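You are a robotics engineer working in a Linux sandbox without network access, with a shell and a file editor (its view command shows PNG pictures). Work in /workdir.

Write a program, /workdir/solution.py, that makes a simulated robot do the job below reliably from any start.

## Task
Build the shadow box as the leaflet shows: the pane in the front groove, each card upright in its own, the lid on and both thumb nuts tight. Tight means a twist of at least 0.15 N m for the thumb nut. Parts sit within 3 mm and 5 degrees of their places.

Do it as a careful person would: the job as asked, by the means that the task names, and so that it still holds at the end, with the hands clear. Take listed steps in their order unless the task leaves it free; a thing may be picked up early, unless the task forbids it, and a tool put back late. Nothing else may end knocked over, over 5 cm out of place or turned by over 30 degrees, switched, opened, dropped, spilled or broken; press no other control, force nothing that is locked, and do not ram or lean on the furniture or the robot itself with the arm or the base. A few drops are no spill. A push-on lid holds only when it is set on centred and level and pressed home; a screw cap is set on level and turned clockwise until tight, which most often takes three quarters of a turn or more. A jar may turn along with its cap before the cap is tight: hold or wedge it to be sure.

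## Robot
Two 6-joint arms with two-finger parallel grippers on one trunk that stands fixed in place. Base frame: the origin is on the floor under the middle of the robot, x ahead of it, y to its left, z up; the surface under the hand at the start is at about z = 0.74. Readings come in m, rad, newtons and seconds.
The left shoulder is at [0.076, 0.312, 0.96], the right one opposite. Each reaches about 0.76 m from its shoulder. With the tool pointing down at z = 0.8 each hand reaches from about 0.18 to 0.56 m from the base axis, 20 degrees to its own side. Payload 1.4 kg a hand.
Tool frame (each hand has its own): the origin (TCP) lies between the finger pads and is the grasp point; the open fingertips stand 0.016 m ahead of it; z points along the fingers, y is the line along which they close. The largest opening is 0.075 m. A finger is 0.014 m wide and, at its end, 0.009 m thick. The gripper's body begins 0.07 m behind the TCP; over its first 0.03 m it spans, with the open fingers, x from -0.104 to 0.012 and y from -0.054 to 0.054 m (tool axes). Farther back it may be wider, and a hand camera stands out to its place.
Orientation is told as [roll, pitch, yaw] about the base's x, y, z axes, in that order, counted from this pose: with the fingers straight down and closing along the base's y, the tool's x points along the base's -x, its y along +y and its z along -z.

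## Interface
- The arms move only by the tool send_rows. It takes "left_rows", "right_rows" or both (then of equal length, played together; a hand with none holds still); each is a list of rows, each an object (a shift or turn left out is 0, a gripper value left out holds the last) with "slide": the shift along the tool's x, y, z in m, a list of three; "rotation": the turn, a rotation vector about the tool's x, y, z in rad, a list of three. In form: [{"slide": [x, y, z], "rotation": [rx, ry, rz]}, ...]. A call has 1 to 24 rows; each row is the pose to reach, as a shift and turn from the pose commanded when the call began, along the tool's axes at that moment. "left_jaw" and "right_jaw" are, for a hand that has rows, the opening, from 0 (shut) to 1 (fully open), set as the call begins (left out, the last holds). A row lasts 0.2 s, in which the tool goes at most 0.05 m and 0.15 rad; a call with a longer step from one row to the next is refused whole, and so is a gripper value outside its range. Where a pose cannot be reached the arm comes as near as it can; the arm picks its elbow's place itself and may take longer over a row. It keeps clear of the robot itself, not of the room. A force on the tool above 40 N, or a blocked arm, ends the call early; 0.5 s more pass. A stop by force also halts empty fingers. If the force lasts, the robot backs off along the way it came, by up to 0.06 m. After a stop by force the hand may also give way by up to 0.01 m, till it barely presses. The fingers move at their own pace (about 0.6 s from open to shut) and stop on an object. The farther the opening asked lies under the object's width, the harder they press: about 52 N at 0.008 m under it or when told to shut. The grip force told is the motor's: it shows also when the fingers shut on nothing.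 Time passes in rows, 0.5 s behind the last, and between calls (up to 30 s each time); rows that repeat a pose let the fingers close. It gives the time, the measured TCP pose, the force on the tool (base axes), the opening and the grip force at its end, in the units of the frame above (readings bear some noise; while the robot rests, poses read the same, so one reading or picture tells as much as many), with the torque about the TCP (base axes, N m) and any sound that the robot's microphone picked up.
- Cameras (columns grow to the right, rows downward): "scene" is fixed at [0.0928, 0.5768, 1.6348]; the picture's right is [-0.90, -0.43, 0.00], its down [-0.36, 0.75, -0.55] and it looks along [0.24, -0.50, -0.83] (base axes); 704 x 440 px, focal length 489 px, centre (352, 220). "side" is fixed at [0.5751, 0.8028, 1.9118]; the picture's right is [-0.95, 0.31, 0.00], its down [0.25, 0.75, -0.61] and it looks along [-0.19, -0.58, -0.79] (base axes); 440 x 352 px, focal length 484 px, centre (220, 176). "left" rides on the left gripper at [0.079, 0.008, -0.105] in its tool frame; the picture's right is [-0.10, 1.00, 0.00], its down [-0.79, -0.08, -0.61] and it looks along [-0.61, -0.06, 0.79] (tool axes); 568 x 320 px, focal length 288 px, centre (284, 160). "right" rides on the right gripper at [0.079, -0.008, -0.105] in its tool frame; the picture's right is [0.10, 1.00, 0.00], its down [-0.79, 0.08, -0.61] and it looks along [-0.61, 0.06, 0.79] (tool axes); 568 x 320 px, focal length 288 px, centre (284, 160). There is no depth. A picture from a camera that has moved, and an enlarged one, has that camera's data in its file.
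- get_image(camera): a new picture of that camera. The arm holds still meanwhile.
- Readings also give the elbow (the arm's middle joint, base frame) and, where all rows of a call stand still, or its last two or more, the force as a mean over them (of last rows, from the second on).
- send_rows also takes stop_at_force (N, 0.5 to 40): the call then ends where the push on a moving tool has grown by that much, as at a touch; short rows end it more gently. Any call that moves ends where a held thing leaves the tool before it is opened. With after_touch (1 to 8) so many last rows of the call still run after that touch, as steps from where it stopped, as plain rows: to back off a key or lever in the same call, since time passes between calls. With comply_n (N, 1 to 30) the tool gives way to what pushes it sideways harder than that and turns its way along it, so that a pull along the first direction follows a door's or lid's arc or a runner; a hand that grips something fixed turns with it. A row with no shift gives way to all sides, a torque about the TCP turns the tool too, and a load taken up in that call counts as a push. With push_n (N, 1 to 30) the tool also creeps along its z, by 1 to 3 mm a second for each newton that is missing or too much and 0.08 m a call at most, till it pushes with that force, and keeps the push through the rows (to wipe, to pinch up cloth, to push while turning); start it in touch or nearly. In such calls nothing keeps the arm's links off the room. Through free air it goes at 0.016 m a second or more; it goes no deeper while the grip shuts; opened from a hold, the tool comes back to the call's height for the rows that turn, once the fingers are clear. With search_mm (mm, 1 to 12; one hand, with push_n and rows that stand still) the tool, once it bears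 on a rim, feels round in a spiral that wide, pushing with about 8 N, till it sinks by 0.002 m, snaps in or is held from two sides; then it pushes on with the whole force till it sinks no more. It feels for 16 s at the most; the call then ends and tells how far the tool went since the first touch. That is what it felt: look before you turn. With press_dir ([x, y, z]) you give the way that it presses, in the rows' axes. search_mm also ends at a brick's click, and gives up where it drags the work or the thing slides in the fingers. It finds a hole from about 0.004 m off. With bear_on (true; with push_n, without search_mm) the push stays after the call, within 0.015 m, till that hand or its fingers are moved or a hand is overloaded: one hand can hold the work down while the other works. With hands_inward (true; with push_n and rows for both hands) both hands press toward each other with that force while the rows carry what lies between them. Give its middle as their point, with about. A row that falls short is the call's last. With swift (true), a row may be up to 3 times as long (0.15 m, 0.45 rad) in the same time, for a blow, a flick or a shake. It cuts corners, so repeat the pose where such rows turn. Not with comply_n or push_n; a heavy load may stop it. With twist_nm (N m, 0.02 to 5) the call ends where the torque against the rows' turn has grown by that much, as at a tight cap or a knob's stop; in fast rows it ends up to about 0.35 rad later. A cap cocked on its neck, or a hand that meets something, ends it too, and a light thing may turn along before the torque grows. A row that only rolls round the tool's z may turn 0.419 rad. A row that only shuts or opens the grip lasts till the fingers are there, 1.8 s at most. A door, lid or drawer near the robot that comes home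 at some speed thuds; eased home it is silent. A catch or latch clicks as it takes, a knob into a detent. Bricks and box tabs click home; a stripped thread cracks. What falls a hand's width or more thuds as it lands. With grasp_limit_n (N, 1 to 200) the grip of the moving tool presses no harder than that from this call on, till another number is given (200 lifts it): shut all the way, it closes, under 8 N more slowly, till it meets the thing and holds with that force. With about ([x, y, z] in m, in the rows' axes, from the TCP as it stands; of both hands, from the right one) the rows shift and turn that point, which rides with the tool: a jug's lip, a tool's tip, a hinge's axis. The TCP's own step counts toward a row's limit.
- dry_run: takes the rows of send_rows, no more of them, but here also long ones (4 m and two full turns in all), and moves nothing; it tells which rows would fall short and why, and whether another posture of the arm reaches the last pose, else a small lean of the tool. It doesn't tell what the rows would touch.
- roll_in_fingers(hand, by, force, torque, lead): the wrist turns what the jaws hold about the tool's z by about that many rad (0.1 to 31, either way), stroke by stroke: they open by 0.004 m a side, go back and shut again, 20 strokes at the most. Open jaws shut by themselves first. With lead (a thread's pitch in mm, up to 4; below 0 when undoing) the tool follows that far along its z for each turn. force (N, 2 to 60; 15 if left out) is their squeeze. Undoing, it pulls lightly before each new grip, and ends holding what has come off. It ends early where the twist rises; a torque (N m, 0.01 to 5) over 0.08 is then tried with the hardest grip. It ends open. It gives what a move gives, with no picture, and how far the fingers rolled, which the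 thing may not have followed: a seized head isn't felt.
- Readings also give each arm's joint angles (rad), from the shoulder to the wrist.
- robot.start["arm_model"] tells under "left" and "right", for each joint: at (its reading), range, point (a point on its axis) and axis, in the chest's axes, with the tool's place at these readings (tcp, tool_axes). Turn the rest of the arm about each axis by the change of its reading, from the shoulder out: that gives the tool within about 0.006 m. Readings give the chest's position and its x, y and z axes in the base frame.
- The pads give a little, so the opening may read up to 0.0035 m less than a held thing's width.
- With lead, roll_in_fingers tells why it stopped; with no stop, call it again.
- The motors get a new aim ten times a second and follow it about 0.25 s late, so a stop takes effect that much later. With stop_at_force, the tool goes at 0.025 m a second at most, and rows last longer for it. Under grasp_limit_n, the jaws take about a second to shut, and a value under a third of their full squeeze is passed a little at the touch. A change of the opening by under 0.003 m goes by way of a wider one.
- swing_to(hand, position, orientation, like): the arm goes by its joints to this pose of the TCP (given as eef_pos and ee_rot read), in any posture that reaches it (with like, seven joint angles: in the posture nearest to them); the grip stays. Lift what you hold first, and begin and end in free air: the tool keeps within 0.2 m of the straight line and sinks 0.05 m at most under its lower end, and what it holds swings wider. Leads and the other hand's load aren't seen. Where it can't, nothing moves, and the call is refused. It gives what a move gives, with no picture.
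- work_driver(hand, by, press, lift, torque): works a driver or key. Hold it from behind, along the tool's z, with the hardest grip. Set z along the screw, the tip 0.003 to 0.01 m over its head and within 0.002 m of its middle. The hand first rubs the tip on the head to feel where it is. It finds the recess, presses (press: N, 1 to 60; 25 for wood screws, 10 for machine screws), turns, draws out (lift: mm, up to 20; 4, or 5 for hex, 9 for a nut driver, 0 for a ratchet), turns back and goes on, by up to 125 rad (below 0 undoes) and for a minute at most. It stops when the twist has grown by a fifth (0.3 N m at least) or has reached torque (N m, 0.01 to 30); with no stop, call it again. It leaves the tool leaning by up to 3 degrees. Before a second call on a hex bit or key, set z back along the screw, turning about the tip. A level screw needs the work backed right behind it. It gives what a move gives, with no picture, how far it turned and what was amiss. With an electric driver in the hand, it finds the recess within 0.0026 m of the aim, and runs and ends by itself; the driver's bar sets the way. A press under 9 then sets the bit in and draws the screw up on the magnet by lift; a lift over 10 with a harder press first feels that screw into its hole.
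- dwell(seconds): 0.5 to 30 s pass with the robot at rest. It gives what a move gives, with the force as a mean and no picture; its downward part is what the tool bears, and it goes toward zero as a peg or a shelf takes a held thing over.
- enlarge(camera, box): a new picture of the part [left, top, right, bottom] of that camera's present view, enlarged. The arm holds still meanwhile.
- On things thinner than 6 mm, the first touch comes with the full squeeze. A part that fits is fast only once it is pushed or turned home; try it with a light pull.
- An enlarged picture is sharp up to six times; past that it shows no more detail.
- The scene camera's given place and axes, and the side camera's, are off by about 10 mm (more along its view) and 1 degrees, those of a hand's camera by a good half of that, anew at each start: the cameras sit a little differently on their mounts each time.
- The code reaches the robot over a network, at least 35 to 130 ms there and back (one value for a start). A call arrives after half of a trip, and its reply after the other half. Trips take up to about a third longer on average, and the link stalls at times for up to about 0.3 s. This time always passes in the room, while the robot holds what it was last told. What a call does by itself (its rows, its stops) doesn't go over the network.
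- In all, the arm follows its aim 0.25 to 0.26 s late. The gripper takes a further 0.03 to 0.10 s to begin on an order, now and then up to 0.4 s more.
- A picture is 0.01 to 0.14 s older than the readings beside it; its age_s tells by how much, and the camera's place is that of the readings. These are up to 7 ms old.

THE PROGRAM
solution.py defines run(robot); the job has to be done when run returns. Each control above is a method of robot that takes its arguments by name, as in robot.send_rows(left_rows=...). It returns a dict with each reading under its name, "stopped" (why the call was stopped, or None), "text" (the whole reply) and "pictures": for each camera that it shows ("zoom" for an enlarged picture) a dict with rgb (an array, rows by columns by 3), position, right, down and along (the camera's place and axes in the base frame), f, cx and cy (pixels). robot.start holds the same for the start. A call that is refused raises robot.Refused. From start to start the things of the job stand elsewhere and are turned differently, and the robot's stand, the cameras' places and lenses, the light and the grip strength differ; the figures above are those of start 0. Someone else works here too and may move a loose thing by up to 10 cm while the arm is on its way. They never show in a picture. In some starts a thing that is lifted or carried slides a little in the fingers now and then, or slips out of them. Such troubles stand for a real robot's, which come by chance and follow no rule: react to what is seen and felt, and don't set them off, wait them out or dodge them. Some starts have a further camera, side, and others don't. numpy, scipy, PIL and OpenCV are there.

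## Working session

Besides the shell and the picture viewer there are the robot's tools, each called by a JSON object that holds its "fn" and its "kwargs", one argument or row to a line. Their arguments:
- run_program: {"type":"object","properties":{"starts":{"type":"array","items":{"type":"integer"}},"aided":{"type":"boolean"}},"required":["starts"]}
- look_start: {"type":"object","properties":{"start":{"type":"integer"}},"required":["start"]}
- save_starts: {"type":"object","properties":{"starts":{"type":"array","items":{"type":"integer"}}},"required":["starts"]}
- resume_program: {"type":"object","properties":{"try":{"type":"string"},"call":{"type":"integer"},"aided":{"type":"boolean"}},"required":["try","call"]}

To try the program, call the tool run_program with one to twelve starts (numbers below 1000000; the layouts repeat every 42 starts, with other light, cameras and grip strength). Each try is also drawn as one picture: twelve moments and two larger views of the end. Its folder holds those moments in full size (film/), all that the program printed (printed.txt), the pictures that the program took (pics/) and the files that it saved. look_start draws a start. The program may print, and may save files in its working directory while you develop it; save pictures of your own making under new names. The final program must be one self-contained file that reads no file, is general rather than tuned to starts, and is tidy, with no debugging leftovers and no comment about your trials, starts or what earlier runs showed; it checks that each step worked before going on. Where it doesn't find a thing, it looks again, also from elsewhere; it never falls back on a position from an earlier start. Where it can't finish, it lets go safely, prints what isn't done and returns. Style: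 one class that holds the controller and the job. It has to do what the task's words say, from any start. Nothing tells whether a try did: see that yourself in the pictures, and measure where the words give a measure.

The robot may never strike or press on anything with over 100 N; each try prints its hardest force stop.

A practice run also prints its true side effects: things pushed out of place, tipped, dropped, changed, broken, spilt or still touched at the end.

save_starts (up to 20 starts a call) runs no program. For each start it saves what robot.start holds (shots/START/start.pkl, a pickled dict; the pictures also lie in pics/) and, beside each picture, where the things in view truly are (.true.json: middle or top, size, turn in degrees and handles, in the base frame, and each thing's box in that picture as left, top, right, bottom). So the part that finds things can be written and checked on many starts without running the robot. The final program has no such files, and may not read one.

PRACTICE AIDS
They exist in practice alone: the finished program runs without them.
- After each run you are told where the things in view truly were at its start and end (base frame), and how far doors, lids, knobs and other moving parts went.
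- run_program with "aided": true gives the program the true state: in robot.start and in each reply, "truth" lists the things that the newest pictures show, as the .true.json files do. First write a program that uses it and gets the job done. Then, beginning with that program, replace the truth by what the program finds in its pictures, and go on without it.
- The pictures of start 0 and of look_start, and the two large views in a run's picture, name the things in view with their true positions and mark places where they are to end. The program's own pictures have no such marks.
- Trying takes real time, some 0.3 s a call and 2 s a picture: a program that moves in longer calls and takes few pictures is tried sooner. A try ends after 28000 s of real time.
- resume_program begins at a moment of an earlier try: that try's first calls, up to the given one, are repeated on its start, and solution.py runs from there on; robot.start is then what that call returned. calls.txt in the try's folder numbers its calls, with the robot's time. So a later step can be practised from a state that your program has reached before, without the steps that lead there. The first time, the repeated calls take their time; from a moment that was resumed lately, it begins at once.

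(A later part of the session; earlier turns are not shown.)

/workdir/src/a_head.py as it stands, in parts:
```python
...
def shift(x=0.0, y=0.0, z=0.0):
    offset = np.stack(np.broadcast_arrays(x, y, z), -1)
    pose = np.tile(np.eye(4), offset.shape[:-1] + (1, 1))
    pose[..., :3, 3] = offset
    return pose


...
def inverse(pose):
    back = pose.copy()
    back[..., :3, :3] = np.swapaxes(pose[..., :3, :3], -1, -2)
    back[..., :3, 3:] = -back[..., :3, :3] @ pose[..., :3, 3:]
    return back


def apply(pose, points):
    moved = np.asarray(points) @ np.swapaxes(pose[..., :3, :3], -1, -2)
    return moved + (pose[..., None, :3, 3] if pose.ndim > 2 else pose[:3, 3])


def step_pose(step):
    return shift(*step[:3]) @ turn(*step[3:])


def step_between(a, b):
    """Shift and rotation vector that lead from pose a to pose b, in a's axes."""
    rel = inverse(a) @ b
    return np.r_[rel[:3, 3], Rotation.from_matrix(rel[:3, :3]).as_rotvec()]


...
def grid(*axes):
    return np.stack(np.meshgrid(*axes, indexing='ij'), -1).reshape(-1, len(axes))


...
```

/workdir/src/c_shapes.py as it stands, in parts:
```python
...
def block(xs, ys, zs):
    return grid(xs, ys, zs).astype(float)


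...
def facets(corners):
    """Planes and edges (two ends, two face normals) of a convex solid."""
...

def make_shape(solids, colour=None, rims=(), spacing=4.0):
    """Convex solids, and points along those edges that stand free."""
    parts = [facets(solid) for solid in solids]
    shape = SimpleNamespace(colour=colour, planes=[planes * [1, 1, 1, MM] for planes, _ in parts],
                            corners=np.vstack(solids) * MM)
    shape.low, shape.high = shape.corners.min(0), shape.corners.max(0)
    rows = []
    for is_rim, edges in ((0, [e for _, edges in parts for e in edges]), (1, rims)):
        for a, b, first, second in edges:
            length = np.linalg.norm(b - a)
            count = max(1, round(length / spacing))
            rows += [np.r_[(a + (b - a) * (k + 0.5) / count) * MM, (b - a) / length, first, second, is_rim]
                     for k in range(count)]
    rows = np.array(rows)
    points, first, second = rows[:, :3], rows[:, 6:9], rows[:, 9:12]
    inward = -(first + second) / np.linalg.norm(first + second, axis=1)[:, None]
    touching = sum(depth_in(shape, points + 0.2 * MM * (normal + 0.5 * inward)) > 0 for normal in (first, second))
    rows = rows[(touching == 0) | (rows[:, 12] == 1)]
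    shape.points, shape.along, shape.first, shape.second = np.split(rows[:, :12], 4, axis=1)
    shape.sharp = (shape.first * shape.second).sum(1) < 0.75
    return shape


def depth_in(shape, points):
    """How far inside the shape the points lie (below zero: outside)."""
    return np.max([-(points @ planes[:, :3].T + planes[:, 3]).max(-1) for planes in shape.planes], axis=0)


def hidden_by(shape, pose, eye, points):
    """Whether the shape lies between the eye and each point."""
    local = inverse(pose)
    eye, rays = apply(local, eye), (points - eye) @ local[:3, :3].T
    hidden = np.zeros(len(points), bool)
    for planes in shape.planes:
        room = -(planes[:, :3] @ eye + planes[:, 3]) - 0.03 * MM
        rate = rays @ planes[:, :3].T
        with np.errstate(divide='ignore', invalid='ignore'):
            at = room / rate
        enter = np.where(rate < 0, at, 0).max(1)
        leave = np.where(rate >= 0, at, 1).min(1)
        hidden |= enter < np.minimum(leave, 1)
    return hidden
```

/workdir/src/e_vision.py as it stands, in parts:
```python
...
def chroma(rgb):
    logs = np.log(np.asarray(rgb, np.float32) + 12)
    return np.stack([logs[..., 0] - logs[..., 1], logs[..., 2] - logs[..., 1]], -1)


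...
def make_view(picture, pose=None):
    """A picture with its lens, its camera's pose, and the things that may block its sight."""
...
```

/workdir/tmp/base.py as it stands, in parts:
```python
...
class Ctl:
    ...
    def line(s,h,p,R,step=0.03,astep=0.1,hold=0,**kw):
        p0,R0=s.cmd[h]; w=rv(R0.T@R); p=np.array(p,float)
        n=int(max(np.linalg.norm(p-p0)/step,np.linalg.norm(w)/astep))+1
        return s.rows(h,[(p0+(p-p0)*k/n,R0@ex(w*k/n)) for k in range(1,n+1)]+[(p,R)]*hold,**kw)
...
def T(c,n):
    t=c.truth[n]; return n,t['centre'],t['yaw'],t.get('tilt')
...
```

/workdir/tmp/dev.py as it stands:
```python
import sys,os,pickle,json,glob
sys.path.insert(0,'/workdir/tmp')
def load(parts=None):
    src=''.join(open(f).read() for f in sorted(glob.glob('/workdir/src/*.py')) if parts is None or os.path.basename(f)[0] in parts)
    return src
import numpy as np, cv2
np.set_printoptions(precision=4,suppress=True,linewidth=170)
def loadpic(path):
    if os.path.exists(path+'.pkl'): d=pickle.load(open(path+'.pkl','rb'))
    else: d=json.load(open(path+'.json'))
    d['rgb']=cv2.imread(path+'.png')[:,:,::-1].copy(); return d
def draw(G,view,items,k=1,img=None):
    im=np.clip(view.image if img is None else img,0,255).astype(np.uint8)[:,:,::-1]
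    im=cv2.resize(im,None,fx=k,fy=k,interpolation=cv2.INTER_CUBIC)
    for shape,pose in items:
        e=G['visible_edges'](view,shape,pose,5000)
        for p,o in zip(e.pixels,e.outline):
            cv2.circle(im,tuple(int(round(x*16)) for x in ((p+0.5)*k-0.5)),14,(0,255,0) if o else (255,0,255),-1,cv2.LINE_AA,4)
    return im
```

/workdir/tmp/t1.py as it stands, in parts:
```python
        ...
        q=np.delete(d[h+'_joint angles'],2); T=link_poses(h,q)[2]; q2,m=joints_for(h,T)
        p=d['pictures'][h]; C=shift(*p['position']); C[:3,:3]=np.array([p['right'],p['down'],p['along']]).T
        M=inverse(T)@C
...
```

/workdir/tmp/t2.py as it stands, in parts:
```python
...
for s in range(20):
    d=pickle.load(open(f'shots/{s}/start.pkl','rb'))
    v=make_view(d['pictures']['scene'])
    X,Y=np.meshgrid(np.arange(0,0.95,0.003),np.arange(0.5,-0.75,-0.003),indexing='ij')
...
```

View /workdir/tmp/a.png

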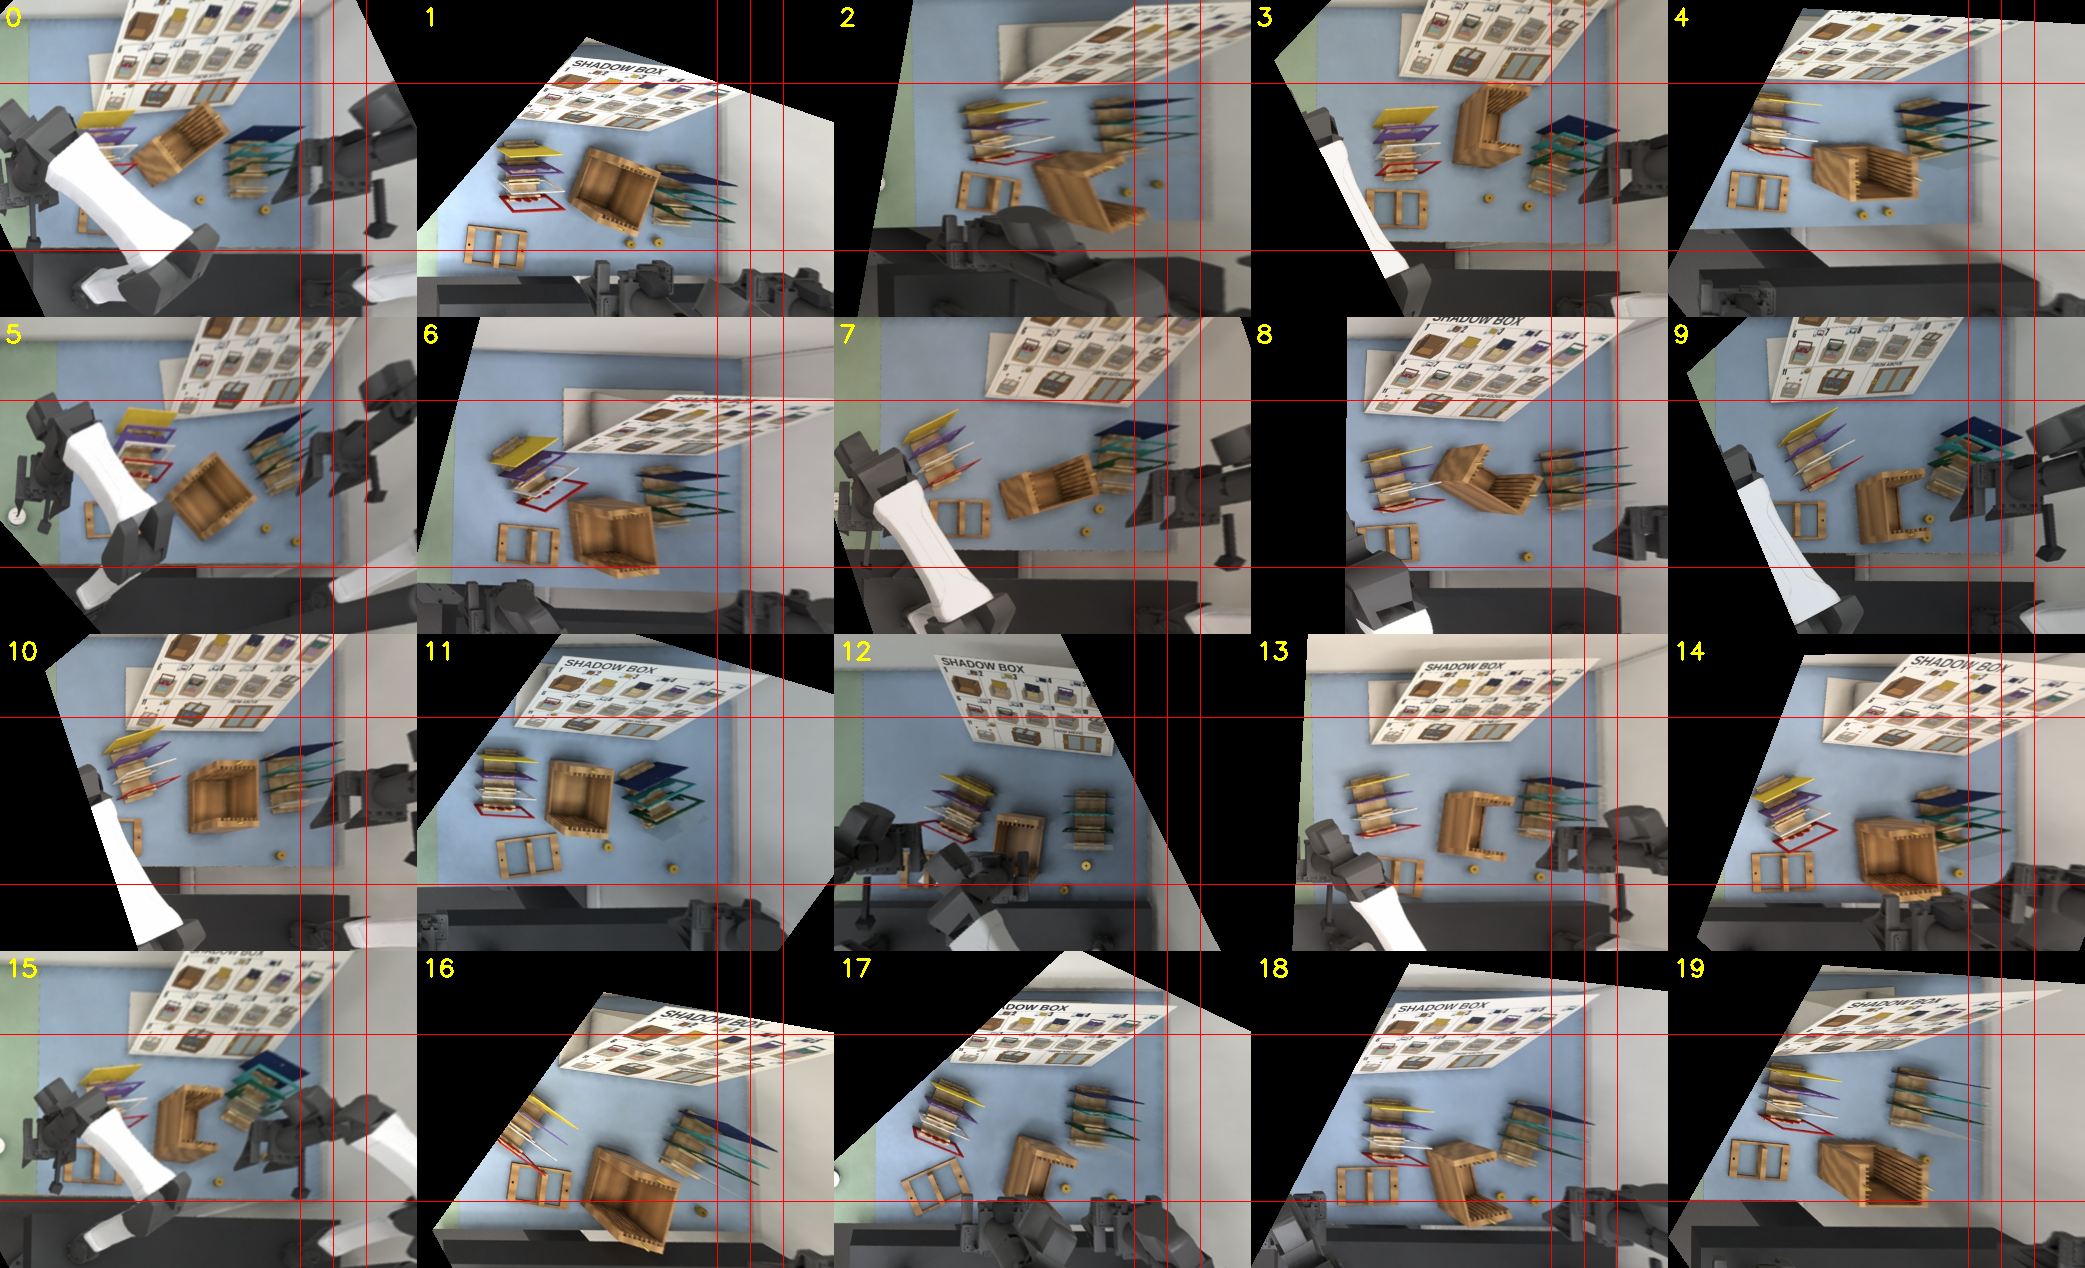

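View /workdir/tmp/b.png

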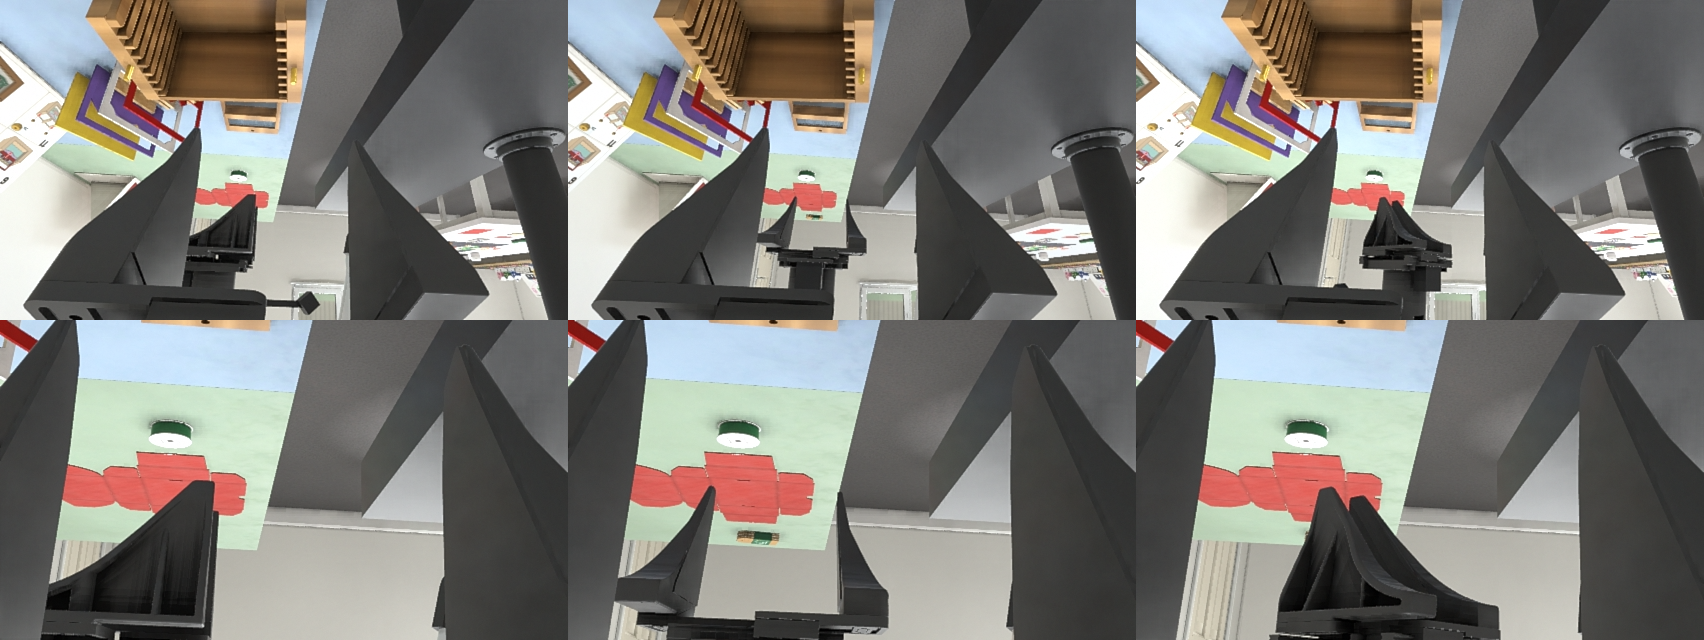

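```bash
cd /workdir && cat > tmp/t3.py <<'E'
from dev import *
exec(load('abce'))
def mode(c,guess,r):
    m=np.array(guess)
    for k in (r,r/2,r/3,r/3,r/4): 
        w=np.exp(-0.5*((c-m)**2).sum(1)/k**2); m=(c*w[:,None]).sum(0)/w.sum()
    return m
H={k:np.zeros((420,560,4)) for k in (0,1)}
for s in range(20):
    d=pickle.load(open(f'shots/{s}/start.pkl','rb')); o=[]
    for cam in ('left','right','scene'):
        v=make_view(d['pictures'][cam]); im=v.image.reshape(-1,3); c=chroma(im); b=im.mean(1)
        m=mode(c[b>60],(-0.2,0.18),0.1); f=mode(c[(b<70)&(b>25)],(0,0),0.12); w=mode(c[(b>60)],(0.3,-0.42),0.1)
        o+=[cam,np.round(m,2),np.round(w-m,2),np.round(f-m,2),int(np.median(b[np.linalg.norm(c-m,axis=1)<0.04]))]
        if cam=='right':
            g=np.hypot(*np.gradient(cv2.GaussianBlur(chroma(v.image),(0,0),1),axis=(0,1))).max(-1).ravel()<0.02
            for k,cc in ((0,c),(1,c-m+[-0.2,0.18])):
                i=((1.0-cc[g,1])*200).astype(int).clip(0,419); j=((cc[g,0]+1.2)*200).astype(int).clip(0,559)
                np.add.at(H[k],(i,j),np.c_[im[g],np.ones(g.sum())])
    print(s,*o)
out=[]
for k in (0,1):
    A=H[k]; n=A[...,3:]; im=np.where(n>0,A[...,:3]/np.maximum(n,1),255); al=np.clip(np.log1p(n)/2.5,0,1); im=(im*al+255*(1-al)).astype(np.uint8)
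    im=cv2.resize(im,None,fx=1.6,fy=1.6,interpolation=cv2.INTER_NEAREST)
    for x in np.arange(-1,1.6,.5): cv2.line(im,(int((x+1.2)*320),0),(int((x+1.2)*320),700),(200,200,200),1); cv2.putText(im,f'{x:.1f}',(int((x+1.2)*320),12),0,.4,(0,0,0))
    for y in np.arange(-1,1,.5): cv2.line(im,(0,int((1-y)*320)),(900,int((1-y)*320)),(200,200,200),1); cv2.putText(im,f'{y:.1f}',(0,int((1-y)*320)),0,.4,(0,0,0))
    out.append(im)
cv2.imwrite('tmp/a.png',np.hstack(out)[:,:,::-1])
E
python tmp/t3.py
```

```text
0 left [-0.1  0.1] [ 0.37 -0.46] [ 0.12 -0.11] 169 right [-0.07  0.09] [ 0.34 -0.42] [ 0.12 -0.1 ] 145 scene [-0.12  0.11] [ 0.38 -0.47] [ 0.12 -0.09] 157
1 left [-0.12  0.08] [ 0.36 -0.47] [ 0.12 -0.12] 155 right [-0.11  0.09] [ 0.34 -0.45] [ 0.11 -0.11] 147 scene [-0.11  0.1 ] [ 0.37 -0.46] [ 0.11 -0.1 ] 170
2 left [-0.09  0.07] [ 0.36 -0.47] [ 0.12 -0.12] 148 right [-0.12  0.08] [ 0.35 -0.45] [ 0.12 -0.11] 168 scene [-0.1   0.07] [ 0.38 -0.47] [ 0.12 -0.1 ] 144
3 left [-0.08  0.06] [ 0.37 -0.47] [ 0.12 -0.11] 159 right [-0.06  0.05] [ 0.34 -0.44] [ 0.12 -0.11] 135 scene [-0.08  0.05] [ 0.36 -0.43] [ 0.11 -0.09] 146
4 left [-0.1   0.09] [ 0.37 -0.47] [ 0.12 -0.11] 147 right [-0.07  0.07] [ 0.35 -0.43] [ 0.12 -0.1 ] 163 scene [-0.11  0.09] [ 0.36 -0.46] [ 0.11 -0.09] 160
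5 left [-0.1   0.09] [ 0.36 -0.48] [ 0.12 -0.12] 155 right [-0.12  0.1 ] [ 0.35 -0.45] [ 0.12 -0.11] 160 scene [-0.11  0.11] [ 0.39 -0.49] [ 0.12 -0.1 ] 139
6 left [-0.1   0.08] [ 0.36 -0.47] [ 0.12 -0.11] 162 right [-0.08  0.08] [ 0.34 -0.44] [ 0.12 -0.11] 140 scene [-0.1   0.11] [ 0.39 -0.49] [ 0.12 -0.09] 154
7 left [-0.09  0.06] [ 0.37 -0.47] [ 0.12 -0.11] 148 right [-0.1   0.07] [ 0.35 -0.43] [ 0.12 -0.11] 143 scene [-0.06  0.05] [ 0.36 -0.46] [ 0.12 -0.1 ] 138
8 left [-0.09  0.1 ] [ 0.35 -0.45] [ 0.12 -0.12] 157 right [-0.11  0.11] [ 0.32 -0.41] [ 0.11 -0.11] 186 scene [-0.09  0.1 ] [ 0.36 -0.44] [ 0.12 -0.09] 146
9 left [-0.07  0.08] [ 0.36 -0.48] [ 0.12 -0.12] 162 right [-0.12  0.09] [ 0.36 -0.44] [ 0.11 -0.1 ] 191 scene [-0.13  0.11] [ 0.38 -0.47] [ 0.12 -0.1 ] 129
10 left [-0.09  0.08] [ 0.36 -0.47] [ 0.12 -0.11] 153 right [-0.05  0.06] [ 0.33 -0.43] [ 0.12 -0.11] 138 scene [-0.09  0.08] [ 0.39 -0.49] [ 0.12 -0.09] 156
11 left [-0.11  0.09] [ 0.38 -0.48] [ 0.12 -0.11] 178 right [-0.09  0.08] [ 0.34 -0.43] [ 0.12 -0.1 ] 165 scene [-0.14  0.12] [ 0.36 -0.45] [ 0.11 -0.09] 144
12 left [-0.08  0.09] [ 0.38 -0.46] [ 0.11 -0.11] 163 right [-0.11  0.09] [ 0.35 -0.44] [ 0.12 -0.11] 153 scene [-0.13  0.11] [ 0.32 -0.36] [ 0.13 -0.11] 104
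13 left [-0.07  0.06] [ 0.28 -0.4 ] [ 0.12 -0.12] 152 right [-0.08  0.07] [ 0.35 -0.46] [ 0.11 -0.1 ] 151 scene [-0.07  0.07] [ 0.36 -0.44] [ 0.11 -0.09] 158
14 left [-0.08  0.09] [ 0.4  -0.51] [ 0.12 -0.11] 161 right [-0.08  0.07] [ 0.36 -0.44] [ 0.12 -0.11] 134 scene [-0.07  0.07] [ 0.36 -0.45] [ 0.11 -0.09] 162
15 left [-0.1  0.1] [ 0.37 -0.46] [ 0.12 -0.11] 176 right [-0.11  0.1 ] [ 0.35 -0.44] [ 0.12 -0.11] 164 scene [-0.11  0.08] [ 0.37 -0.44] [ 0.12 -0.09] 158
16 left [-0.1   0.08] [ 0.38 -0.49] [ 0.12 -0.11] 165 right [0.   0.02] [ 0.33 -0.4 ] [ 0.12 -0.11] 167 scene [-0.09  0.06] [ 0.36 -0.46] [ 0.11 -0.1 ] 168
17 left [-0.13  0.1 ] [ 0.37 -0.46] [ 0.12 -0.12] 160 right [-0.1   0.08] [ 0.35 -0.43] [ 0.12 -0.11] 153 scene [-0.12  0.11] [ 0.35 -0.42] [ 0.12 -0.11] 147
18 left [-0.09  0.08] [ 0.36 -0.45] [ 0.12 -0.12] 157 right [-0.14  0.11] [ 0.36 -0.44] [ 0.11 -0.11] 167 scene [-0.11  0.12] [ 0.36 -0.45] [ 0.11 -0.09] 157
19 left [-0.12  0.11] [ 0.37 -0.46] [ 0.12 -0.12] 175 right [-0.12  0.09] [ 0.35 -0.43] [ 0.12 -0.11] 154 scene [-0.1   0.09] [ 0.36 -0.46] [ 0.12 -0.1 ] 151
```

View /workdir/tmp/a.png

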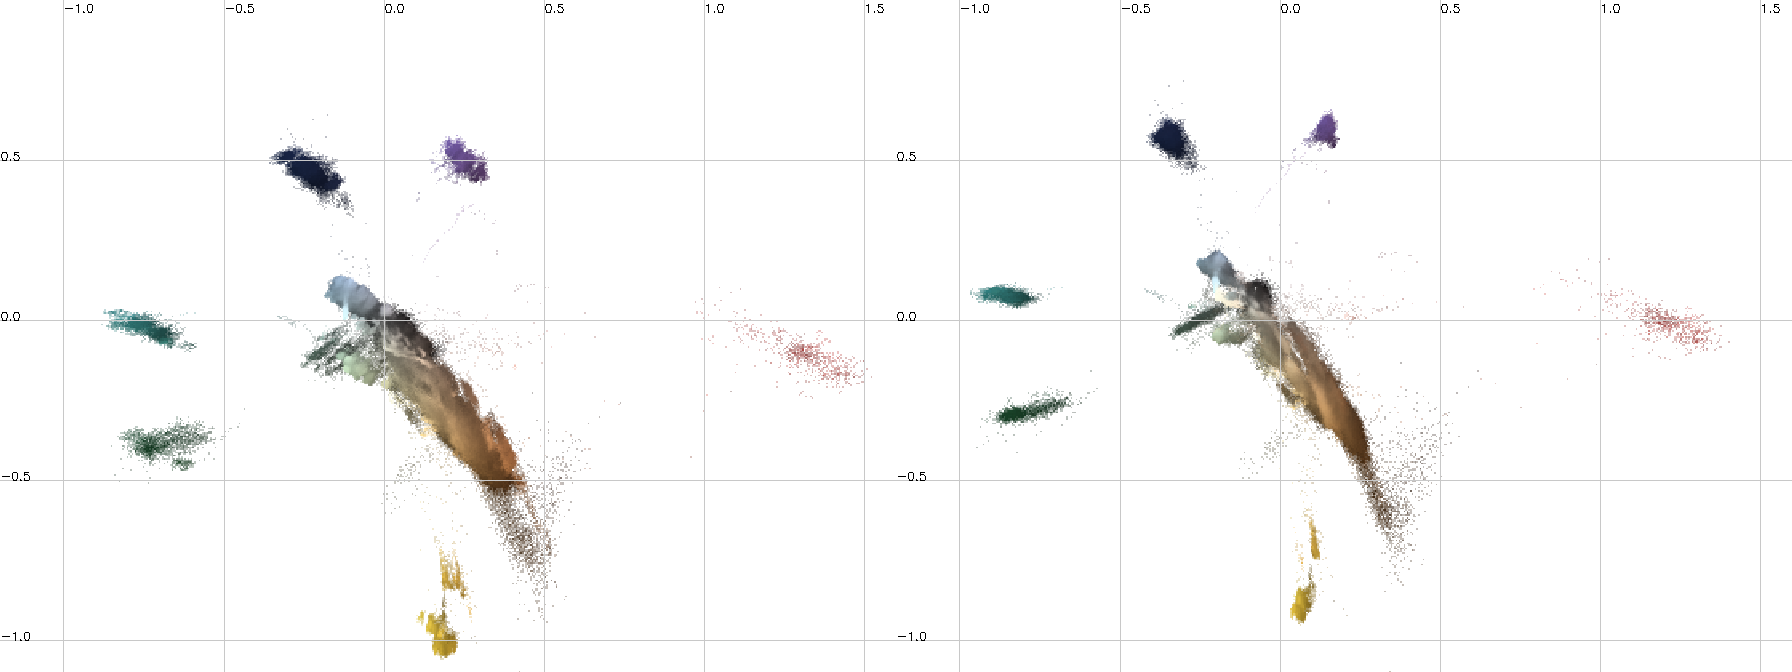

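```bash
cd /workdir && cat > src/e_vision.py <<'E'


# ---------------------------------------------------------------- pictures

def chroma(rgb):
    logs = np.log(np.asarray(rgb, np.float32) + 12)
    return logs[..., 0] - logs[..., 1], logs[..., 2] - logs[..., 1]


def white_balance(picture):
    """Channel gains that make the robot's dark parts grey."""
    rgb = cv2.blur(np.asarray(picture['rgb'], np.float32), (5, 5)).reshape(-1, 3)
    dark = rgb[(rgb.mean(1) > 25) & (rgb.mean(1) < 75) & (np.hypot(*chroma(rgb)) < 0.25)]
    return np.float32(np.median(dark[:, 1:2] / dark, axis=0)) if len(dark) > 100 else np.ones(3, np.float32)


def likeness(colour, rgb):
    """From 0 to 1: how well pixels suit a colour, in brighter or dimmer light."""
    if colour is None:
        return np.ones(rgb.shape[:-1], np.float32)
    red, blue, along, across, darkest, brightest = colour
    red_off, blue_off = (value - middle for value, middle in zip(chroma(rgb), (red, blue)))
    cos, sin = np.float32([red, blue]) / np.float32(np.hypot(red, blue))
    far = np.square((red_off * cos + blue_off * sin) / along) + np.square((blue_off * cos - red_off * sin) / across)
    level = rgb.mean(-1)
    return np.exp(-0.5 * far * far) * np.clip(np.minimum(level - darkest, brightest - level) / 20, 0, 1)


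def camera_pose(picture):
    pose = shift(*picture['position'])
    pose[:3, :3] = Rotation.from_matrix(np.array([picture['right'], picture['down'], picture['along']]).T).as_matrix()
    return pose


def make_view(picture, pose, gains):
    """A picture with its lens, its camera's pose, and the things that may block its sight."""
    image = cv2.GaussianBlur(np.asarray(picture['rgb'], np.float32) * gains, (0, 0), 0.7)
    return SimpleNamespace(image=image, pose=pose, f=picture['f'], blockers=[], size=np.array(image.shape[1::-1]),
                           centre=np.array([picture['cx'], picture['cy']]) - 0.5)


def project(view, points):
    local = apply(inverse(view.pose), points)
    return local[..., :2] / np.maximum(local[..., 2:], 0.005) * view.f + view.centre


def rays(view, pixels):
    return np.c_[(pixels - view.centre) / view.f, np.ones(len(pixels))] @ view.pose[:3, :3].T


def in_frame(view, pixels, border=2):
    return ((pixels > border) & (pixels < view.size - 1 - border)).all(-1)


def sample(image, pixels):
    pixels = np.float32(pixels)
    return cv2.remap(image, pixels[..., 0], pixels[..., 1], cv2.INTER_LINEAR, borderMode=cv2.BORDER_REPLICATE)


def open_sight(view):
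    """One where no blocker lies in the picture, zero elsewhere."""
    mask = np.ones(view.image.shape[:2], np.float32)
    for shape, pose in view.blockers:
        for solid in shape.solids if shape.opaque else ():
            if (apply(inverse(view.pose) @ pose, solid)[:, 2] > 0.005).all():
                cv2.fillConvexPoly(mask, cv2.convexHull(np.int32(project(view, apply(pose, solid)))), 0)
    return mask


def likely_poses(view, parts, poses, count):
    """Those of the poses at which the parts' colours best fill their outlines; no two alike."""
    sight, total, known = open_sight(view), np.zeros(len(poses)), np.zeros(len(poses))
    blur = 4 * MM * view.f / np.linalg.norm(poses[:, :3, 3].mean(0) - view.pose[:3, 3])
    weights = 0
    for shape, offset in parts:
        if shape.colour is None:
            continue
        alike = cv2.GaussianBlur(likeness(shape.colour, view.image), (0, 0), blur)
        layers = np.pad(np.dstack([(2 * alike - 1) * sight, sight]), ((1, 1), (1, 1), (0, 0)))
        for points, sign in ((shape.inside, 1), (shape.outside, -1)):
            weights += len(points)
            for first in range(0, len(poses) if len(points) else 0, 4000):
                batch = slice(first, first + 4000)
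                values = sample(layers, project(view, apply(poses[batch] @ offset, points)) + 1).sum(1)
                total[batch] += sign * values[:, 0]
                known[batch] += values[:, 1]
    score = (total + known) / (known + 0.25 * weights)
    best = []
    for _ in range(count):
        best.append(poses[score.argmax()])
        near = np.linalg.norm(poses[:, :3, 3] - best[-1][:3, 3], axis=1) < 20 * MM
        score[near & (poses[:, :3, 0] @ best[-1][:3, 0] > 0.94)] = -1
        if score.max() < 0:
            break
    return best


def visible_edges(view, shape, pose, blockers, limit=600):
    """The shape's edge points that the view shows, with their outward normals in the picture."""
    eye = view.pose[:3, 3]
    sight = apply(inverse(pose), eye) - shape.points
    faces = [(normals * sight).sum(1) > 0 for normals in (shape.first, shape.second)]
    outline = faces[0] != faces[1]
    index = np.flatnonzero(outline | (faces[0] & shape.sharp))
    index = index[in_frame(view, project(view, apply(pose, shape.points[index])))]
    for other, where in blockers:
        index = index[~hidden_by(other, where, eye, apply(pose, shape.points[index]))]
    if len(index) > limit:
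        index = index[np.linspace(0, len(index) - 1, limit).astype(int)]
    points = shape.points[index]
    pixels = project(view, apply(pose, points))
    tangent = project(view, apply(pose, points + MM * shape.along[index])) - pixels
    normal = tangent[:, ::-1] * [1, -1] / np.maximum(np.linalg.norm(tangent, axis=1), 1e-9)[:, None]
    outward = project(view, apply(pose, points + MM * (shape.first + shape.second)[index])) - pixels
    normal *= np.where((outward * normal).sum(1) < 0, -1, 1)[:, None]
    return SimpleNamespace(points=points, pixels=pixels, normal=normal, outline=outline[index])


def edge_candidates(view, shape, edges, reach):
    """For each edge point, offsets along its normal and how clear an edge of the shape lies there."""
    offsets = np.arange(-reach - 2.5, reach + 2.6, 0.5)
    line = edges.pixels[:, None] + offsets[None, :, None] * edges.normal[:, None]
    tangent = (edges.normal[:, ::-1] * [1, -1])[:, None]
    colours = sum(sample(view.image, line + k * tangent) for k in (-2, -1, 0, 1, 2)) / 5
    level = np.sqrt(colours[:, 1:-1].mean(-1) + 20) / 11
    slope = np.linalg.norm(colours[:, 2:] - colours[:, :-2], axis=-1) / level
    before, peak, after = slope[:, 3:-5], slope[:, 4:-4], slope[:, 5:-3]
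    offsets = offsets[5:-5] + 0.25 * np.clip((before - after) / np.minimum(before + after - 2 * peak, -1e-6), -1, 1)
    alike = likeness(shape.colour, colours)
    inner, outer = np.maximum(alike[:, :-10], alike[:, 2:-8]), alike[:, 10:]
    suits = np.where(edges.outline[:, None], inner, np.minimum(inner, outer))
    clear = np.clip((peak - 1.5) / 5, 0, 1) * (peak > before) * (peak >= after) * suits
    return offsets, clear * (1 + 0.25 * np.log1p(peak / 10))


def fit(views, parts, pose, sigma, reaches=(6, 4, 3, 2), prior=None):
    """Moves the pose of a rigid group of (shape, offset) till its edges lie on those in the views.

    sigma: how far it may stray from the prior, along and about its own axes. Gives the pose,
    the share of the visible edge points that are matched, their number, and the pose's spread.
    """
    prior = pose if prior is None else prior
    stiffness = np.diag(1 / np.square(sigma))
    for reach in reaches:
        sets, placed = [], [(shape, pose @ offset) for shape, offset in parts]
        for view, (shape, offset) in itertools.product(views, parts):
            edges = visible_edges(view, shape, pose @ offset, view.blockers + placed)
            if len(edges.points) > 3:
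                edges.points = apply(offset, edges.points)
                sets.append((view, edges, *edge_candidates(view, shape, edges, reach)))
        if not sets:
            return SimpleNamespace(pose=pose, share=0.0, count=0, spread=np.asarray(sigma))
        for width in (0.7 * reach, 0.45 * reach, 0.3 * reach):
            normal_matrix, pull, matched = stiffness.copy(), stiffness @ step_between(pose, prior), []
            for view, edges, offsets, clear in sets:
                local = apply(inverse(view.pose) @ pose, edges.points)
                moved = ((project(view, apply(pose, edges.points)) - edges.pixels) * edges.normal).sum(1)
                miss = offsets - moved[:, None]
                merit = clear / (1 + np.square(miss / width)) ** 2
                best = merit.argmax(1)[:, None]
                weight, error = (np.take_along_axis(a, best, 1)[:, 0] for a in (merit, miss))
                slope = np.c_[edges.normal, -(edges.normal * local[:, :2]).sum(1) / local[:, 2]] * view.f / local[:, 2:]
                slope = slope @ view.pose[:3, :3].T @ pose[:3, :3]
                rows = np.c_[slope, np.cross(edges.points, slope)]
                weight = weight / (2.0 * width) ** 2
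                normal_matrix += rows.T @ (rows * weight[:, None])
                pull += rows.T @ (error * weight)
                matched.append((np.minimum(clear, 1) * np.exp(-0.5 * np.square(miss / 0.8))).max(1))
            pose = pose @ step_pose(np.linalg.solve(normal_matrix, pull))
    matched = np.concatenate(matched)
    return SimpleNamespace(pose=pose, share=matched.mean(), count=matched.sum(),
                           spread=np.sqrt(np.diag(np.linalg.inv(normal_matrix))))
E
python - <<'E'
s=open('/workdir/src/c_shapes.py').read()
a=s.index('def make_shape'); b=s.index('    rows = []')
s=s[:a]+'''def make_shape(solids, colour=None, rims=(), outside=(), spacing=4.0):
    """Convex solids, points along those edges that stand free, and points in and around them."""
    parts = [facets(solid) for solid in solids]
    shape = SimpleNamespace(colour=colour, opaque=colour is not None, solids=[solid * MM for solid in solids],
                            planes=[planes * [1, 1, 1, MM] for planes, _ in parts],
                            outside=np.reshape(outside, (-1, 3)) * MM)
    shape.low, shape.high = np.vstack(shape.solids).min(0), np.vstack(shape.solids).max(0)
    cloud = np.random.default_rng(0).uniform(shape.low, shape.high, (3000, 3))
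    shape.inside = spread_out(cloud[depth_in(shape, cloud) > 0], 60)
'''+s[b:]
s=s.replace('''def make_shape''','''def spread_out(points, count):
    """So many of the points, each as far as can be from those before."""
    chosen, distance = [0], np.full(len(points), np.inf)
    while len(chosen) < count:
        distance = np.minimum(distance, np.linalg.norm(points - points[chosen[-1]], axis=1))
        chosen.append(distance.argmax())
    return points[chosen]


def make_shape''')
a=s.index('def hidden_by')
s=s[:a]+'''def hidden_by(shape, pose, eye, points):
    """Whether the shape lies between the eye and each point."""
    local = inverse(pose)
    eye, lines = apply(local, eye), (points - eye) @ local[:3, :3].T
    hidden = np.zeros(len(points), bool)
    for planes in shape.planes if shape.opaque else ():
        room = -(planes[:, :3] @ eye + planes[:, 3]) - 0.03 * MM
        rate = lines @ planes[:, :3].T
        with np.errstate(divide='ignore', invalid='ignore'):
            at = room / rate
        enter = np.where(rate < 0, at, 0).max(1)
        leave = np.where(rate >= 0, at, 1).min(1)
        hidden |= enter < np.minimum(leave, 1)
    return hidden
'''
open('/workdir/src/c_shapes.py','w').write(s)
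s=open('/workdir/tmp/dev.py').read()
s=s.replace("e=G['visible_edges'](view,shape,pose,5000)","e=G['visible_edges'](view,shape,pose,view.blockers+items,5000)")
open('/workdir/tmp/dev.py','w').write(s)
E
cat > tmp/t4.py <<'E'
from dev import *
exec(load('abce'))
G=globals()
for s in (2,6):
  print([tuple(np.round(white_balance(loadpic(f'runs/008_start{s}/left{i}'))[[0,2]].astype(float),3).tolist()) for i in range(10)])
def finger(S):
    sec=[block((xm,xp),(0,t),(z,)) for z,xp,xm,t in S]
    return [np.vstack(p) for p in zip(sec,sec[1:])]
S=[(16,5,-5,2.3),(-2,6,-19,6),(-25,8,-42,13),(-48,10,-70,22),(-58,11,-85,22)]
DARK=(0.01,0,0.15,0.15,-30,110)
so=finger(S); L=make_shape(so,DARK,spacing=2); R=make_shape([x*[1,-1,1] for x in so],DARK,spacing=2)
ims=[]
for i,h in ((0,'right'),(5,'left'),(9,'left')):
    p=loadpic(f'runs/005_start19/v{i}'); r=p['r']; T=shift(*r[h+'_eef_pos']); T[:3,:3]=Rotation.from_euler('xyz',r[h+'_ee_rot']).as_matrix(); T=T@DOWN
    M=inverse(T)@camera_pose(p); w=r[h+'_grip_width']; print(M,w)
    v=make_view(p,M,1.0); parts=[(L,shift(y=w/2)),(R,shift(y=-w/2))]
    P=likely_poses(v,parts,shift(*(grid(*[np.arange(-12,13,2)]*3).T*MM)),1)[0]; print(P[:3,3])
    v.image=255*(v.image/255)**0.6
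    ims.append(draw(G,v,[(s,P@o) for s,o in parts])[330:,150:1600])
cv2.imwrite('tmp/a.png',np.vstack(ims))
E
python tmp/t4.py
```

```text
[(0.963, 1.062), (0.959, 1.07), (0.96, 1.064), (0.963, 1.064), (0.96, 1.06), (0.961, 1.054), (0.955, 1.07), (0.964, 1.056), (0.96, 1.06), (0.964, 1.058)]
[(0.983, 1.019), (0.98, 1.024), (0.98, 1.019), (0.98, 1.022), (0.978, 1.019), (0.977, 1.032), (0.974, 1.04), (0.98, 1.031), (0.977, 1.035), (0.979, 1.021)]
[[ 0.0989 -0.7861 -0.6101  0.0794]
 [ 0.9951  0.078   0.0608 -0.0067]
 [-0.0002 -0.6131  0.79   -0.1039]
 [ 0.      0.      0.      1.    ]] 0.0749
[-0.008  0.008  0.   ]
[[-0.0983 -0.7855 -0.611   0.0792]
 [ 0.9952 -0.0778 -0.0602  0.0084]
 [-0.0002 -0.6139  0.7894 -0.1043]
 [ 0.      0.      0.      1.    ]] 0.0749
[-0.002  0.004 -0.004]
[[-0.0965 -0.7868 -0.6096  0.0797]
 [ 0.9953 -0.0772 -0.0579  0.0081]
 [-0.0015 -0.6123  0.7906 -0.1045]
 [ 0.      0.      0.      1.    ]] 0.0001
[-0.012 -0.002  0.01 ]
```

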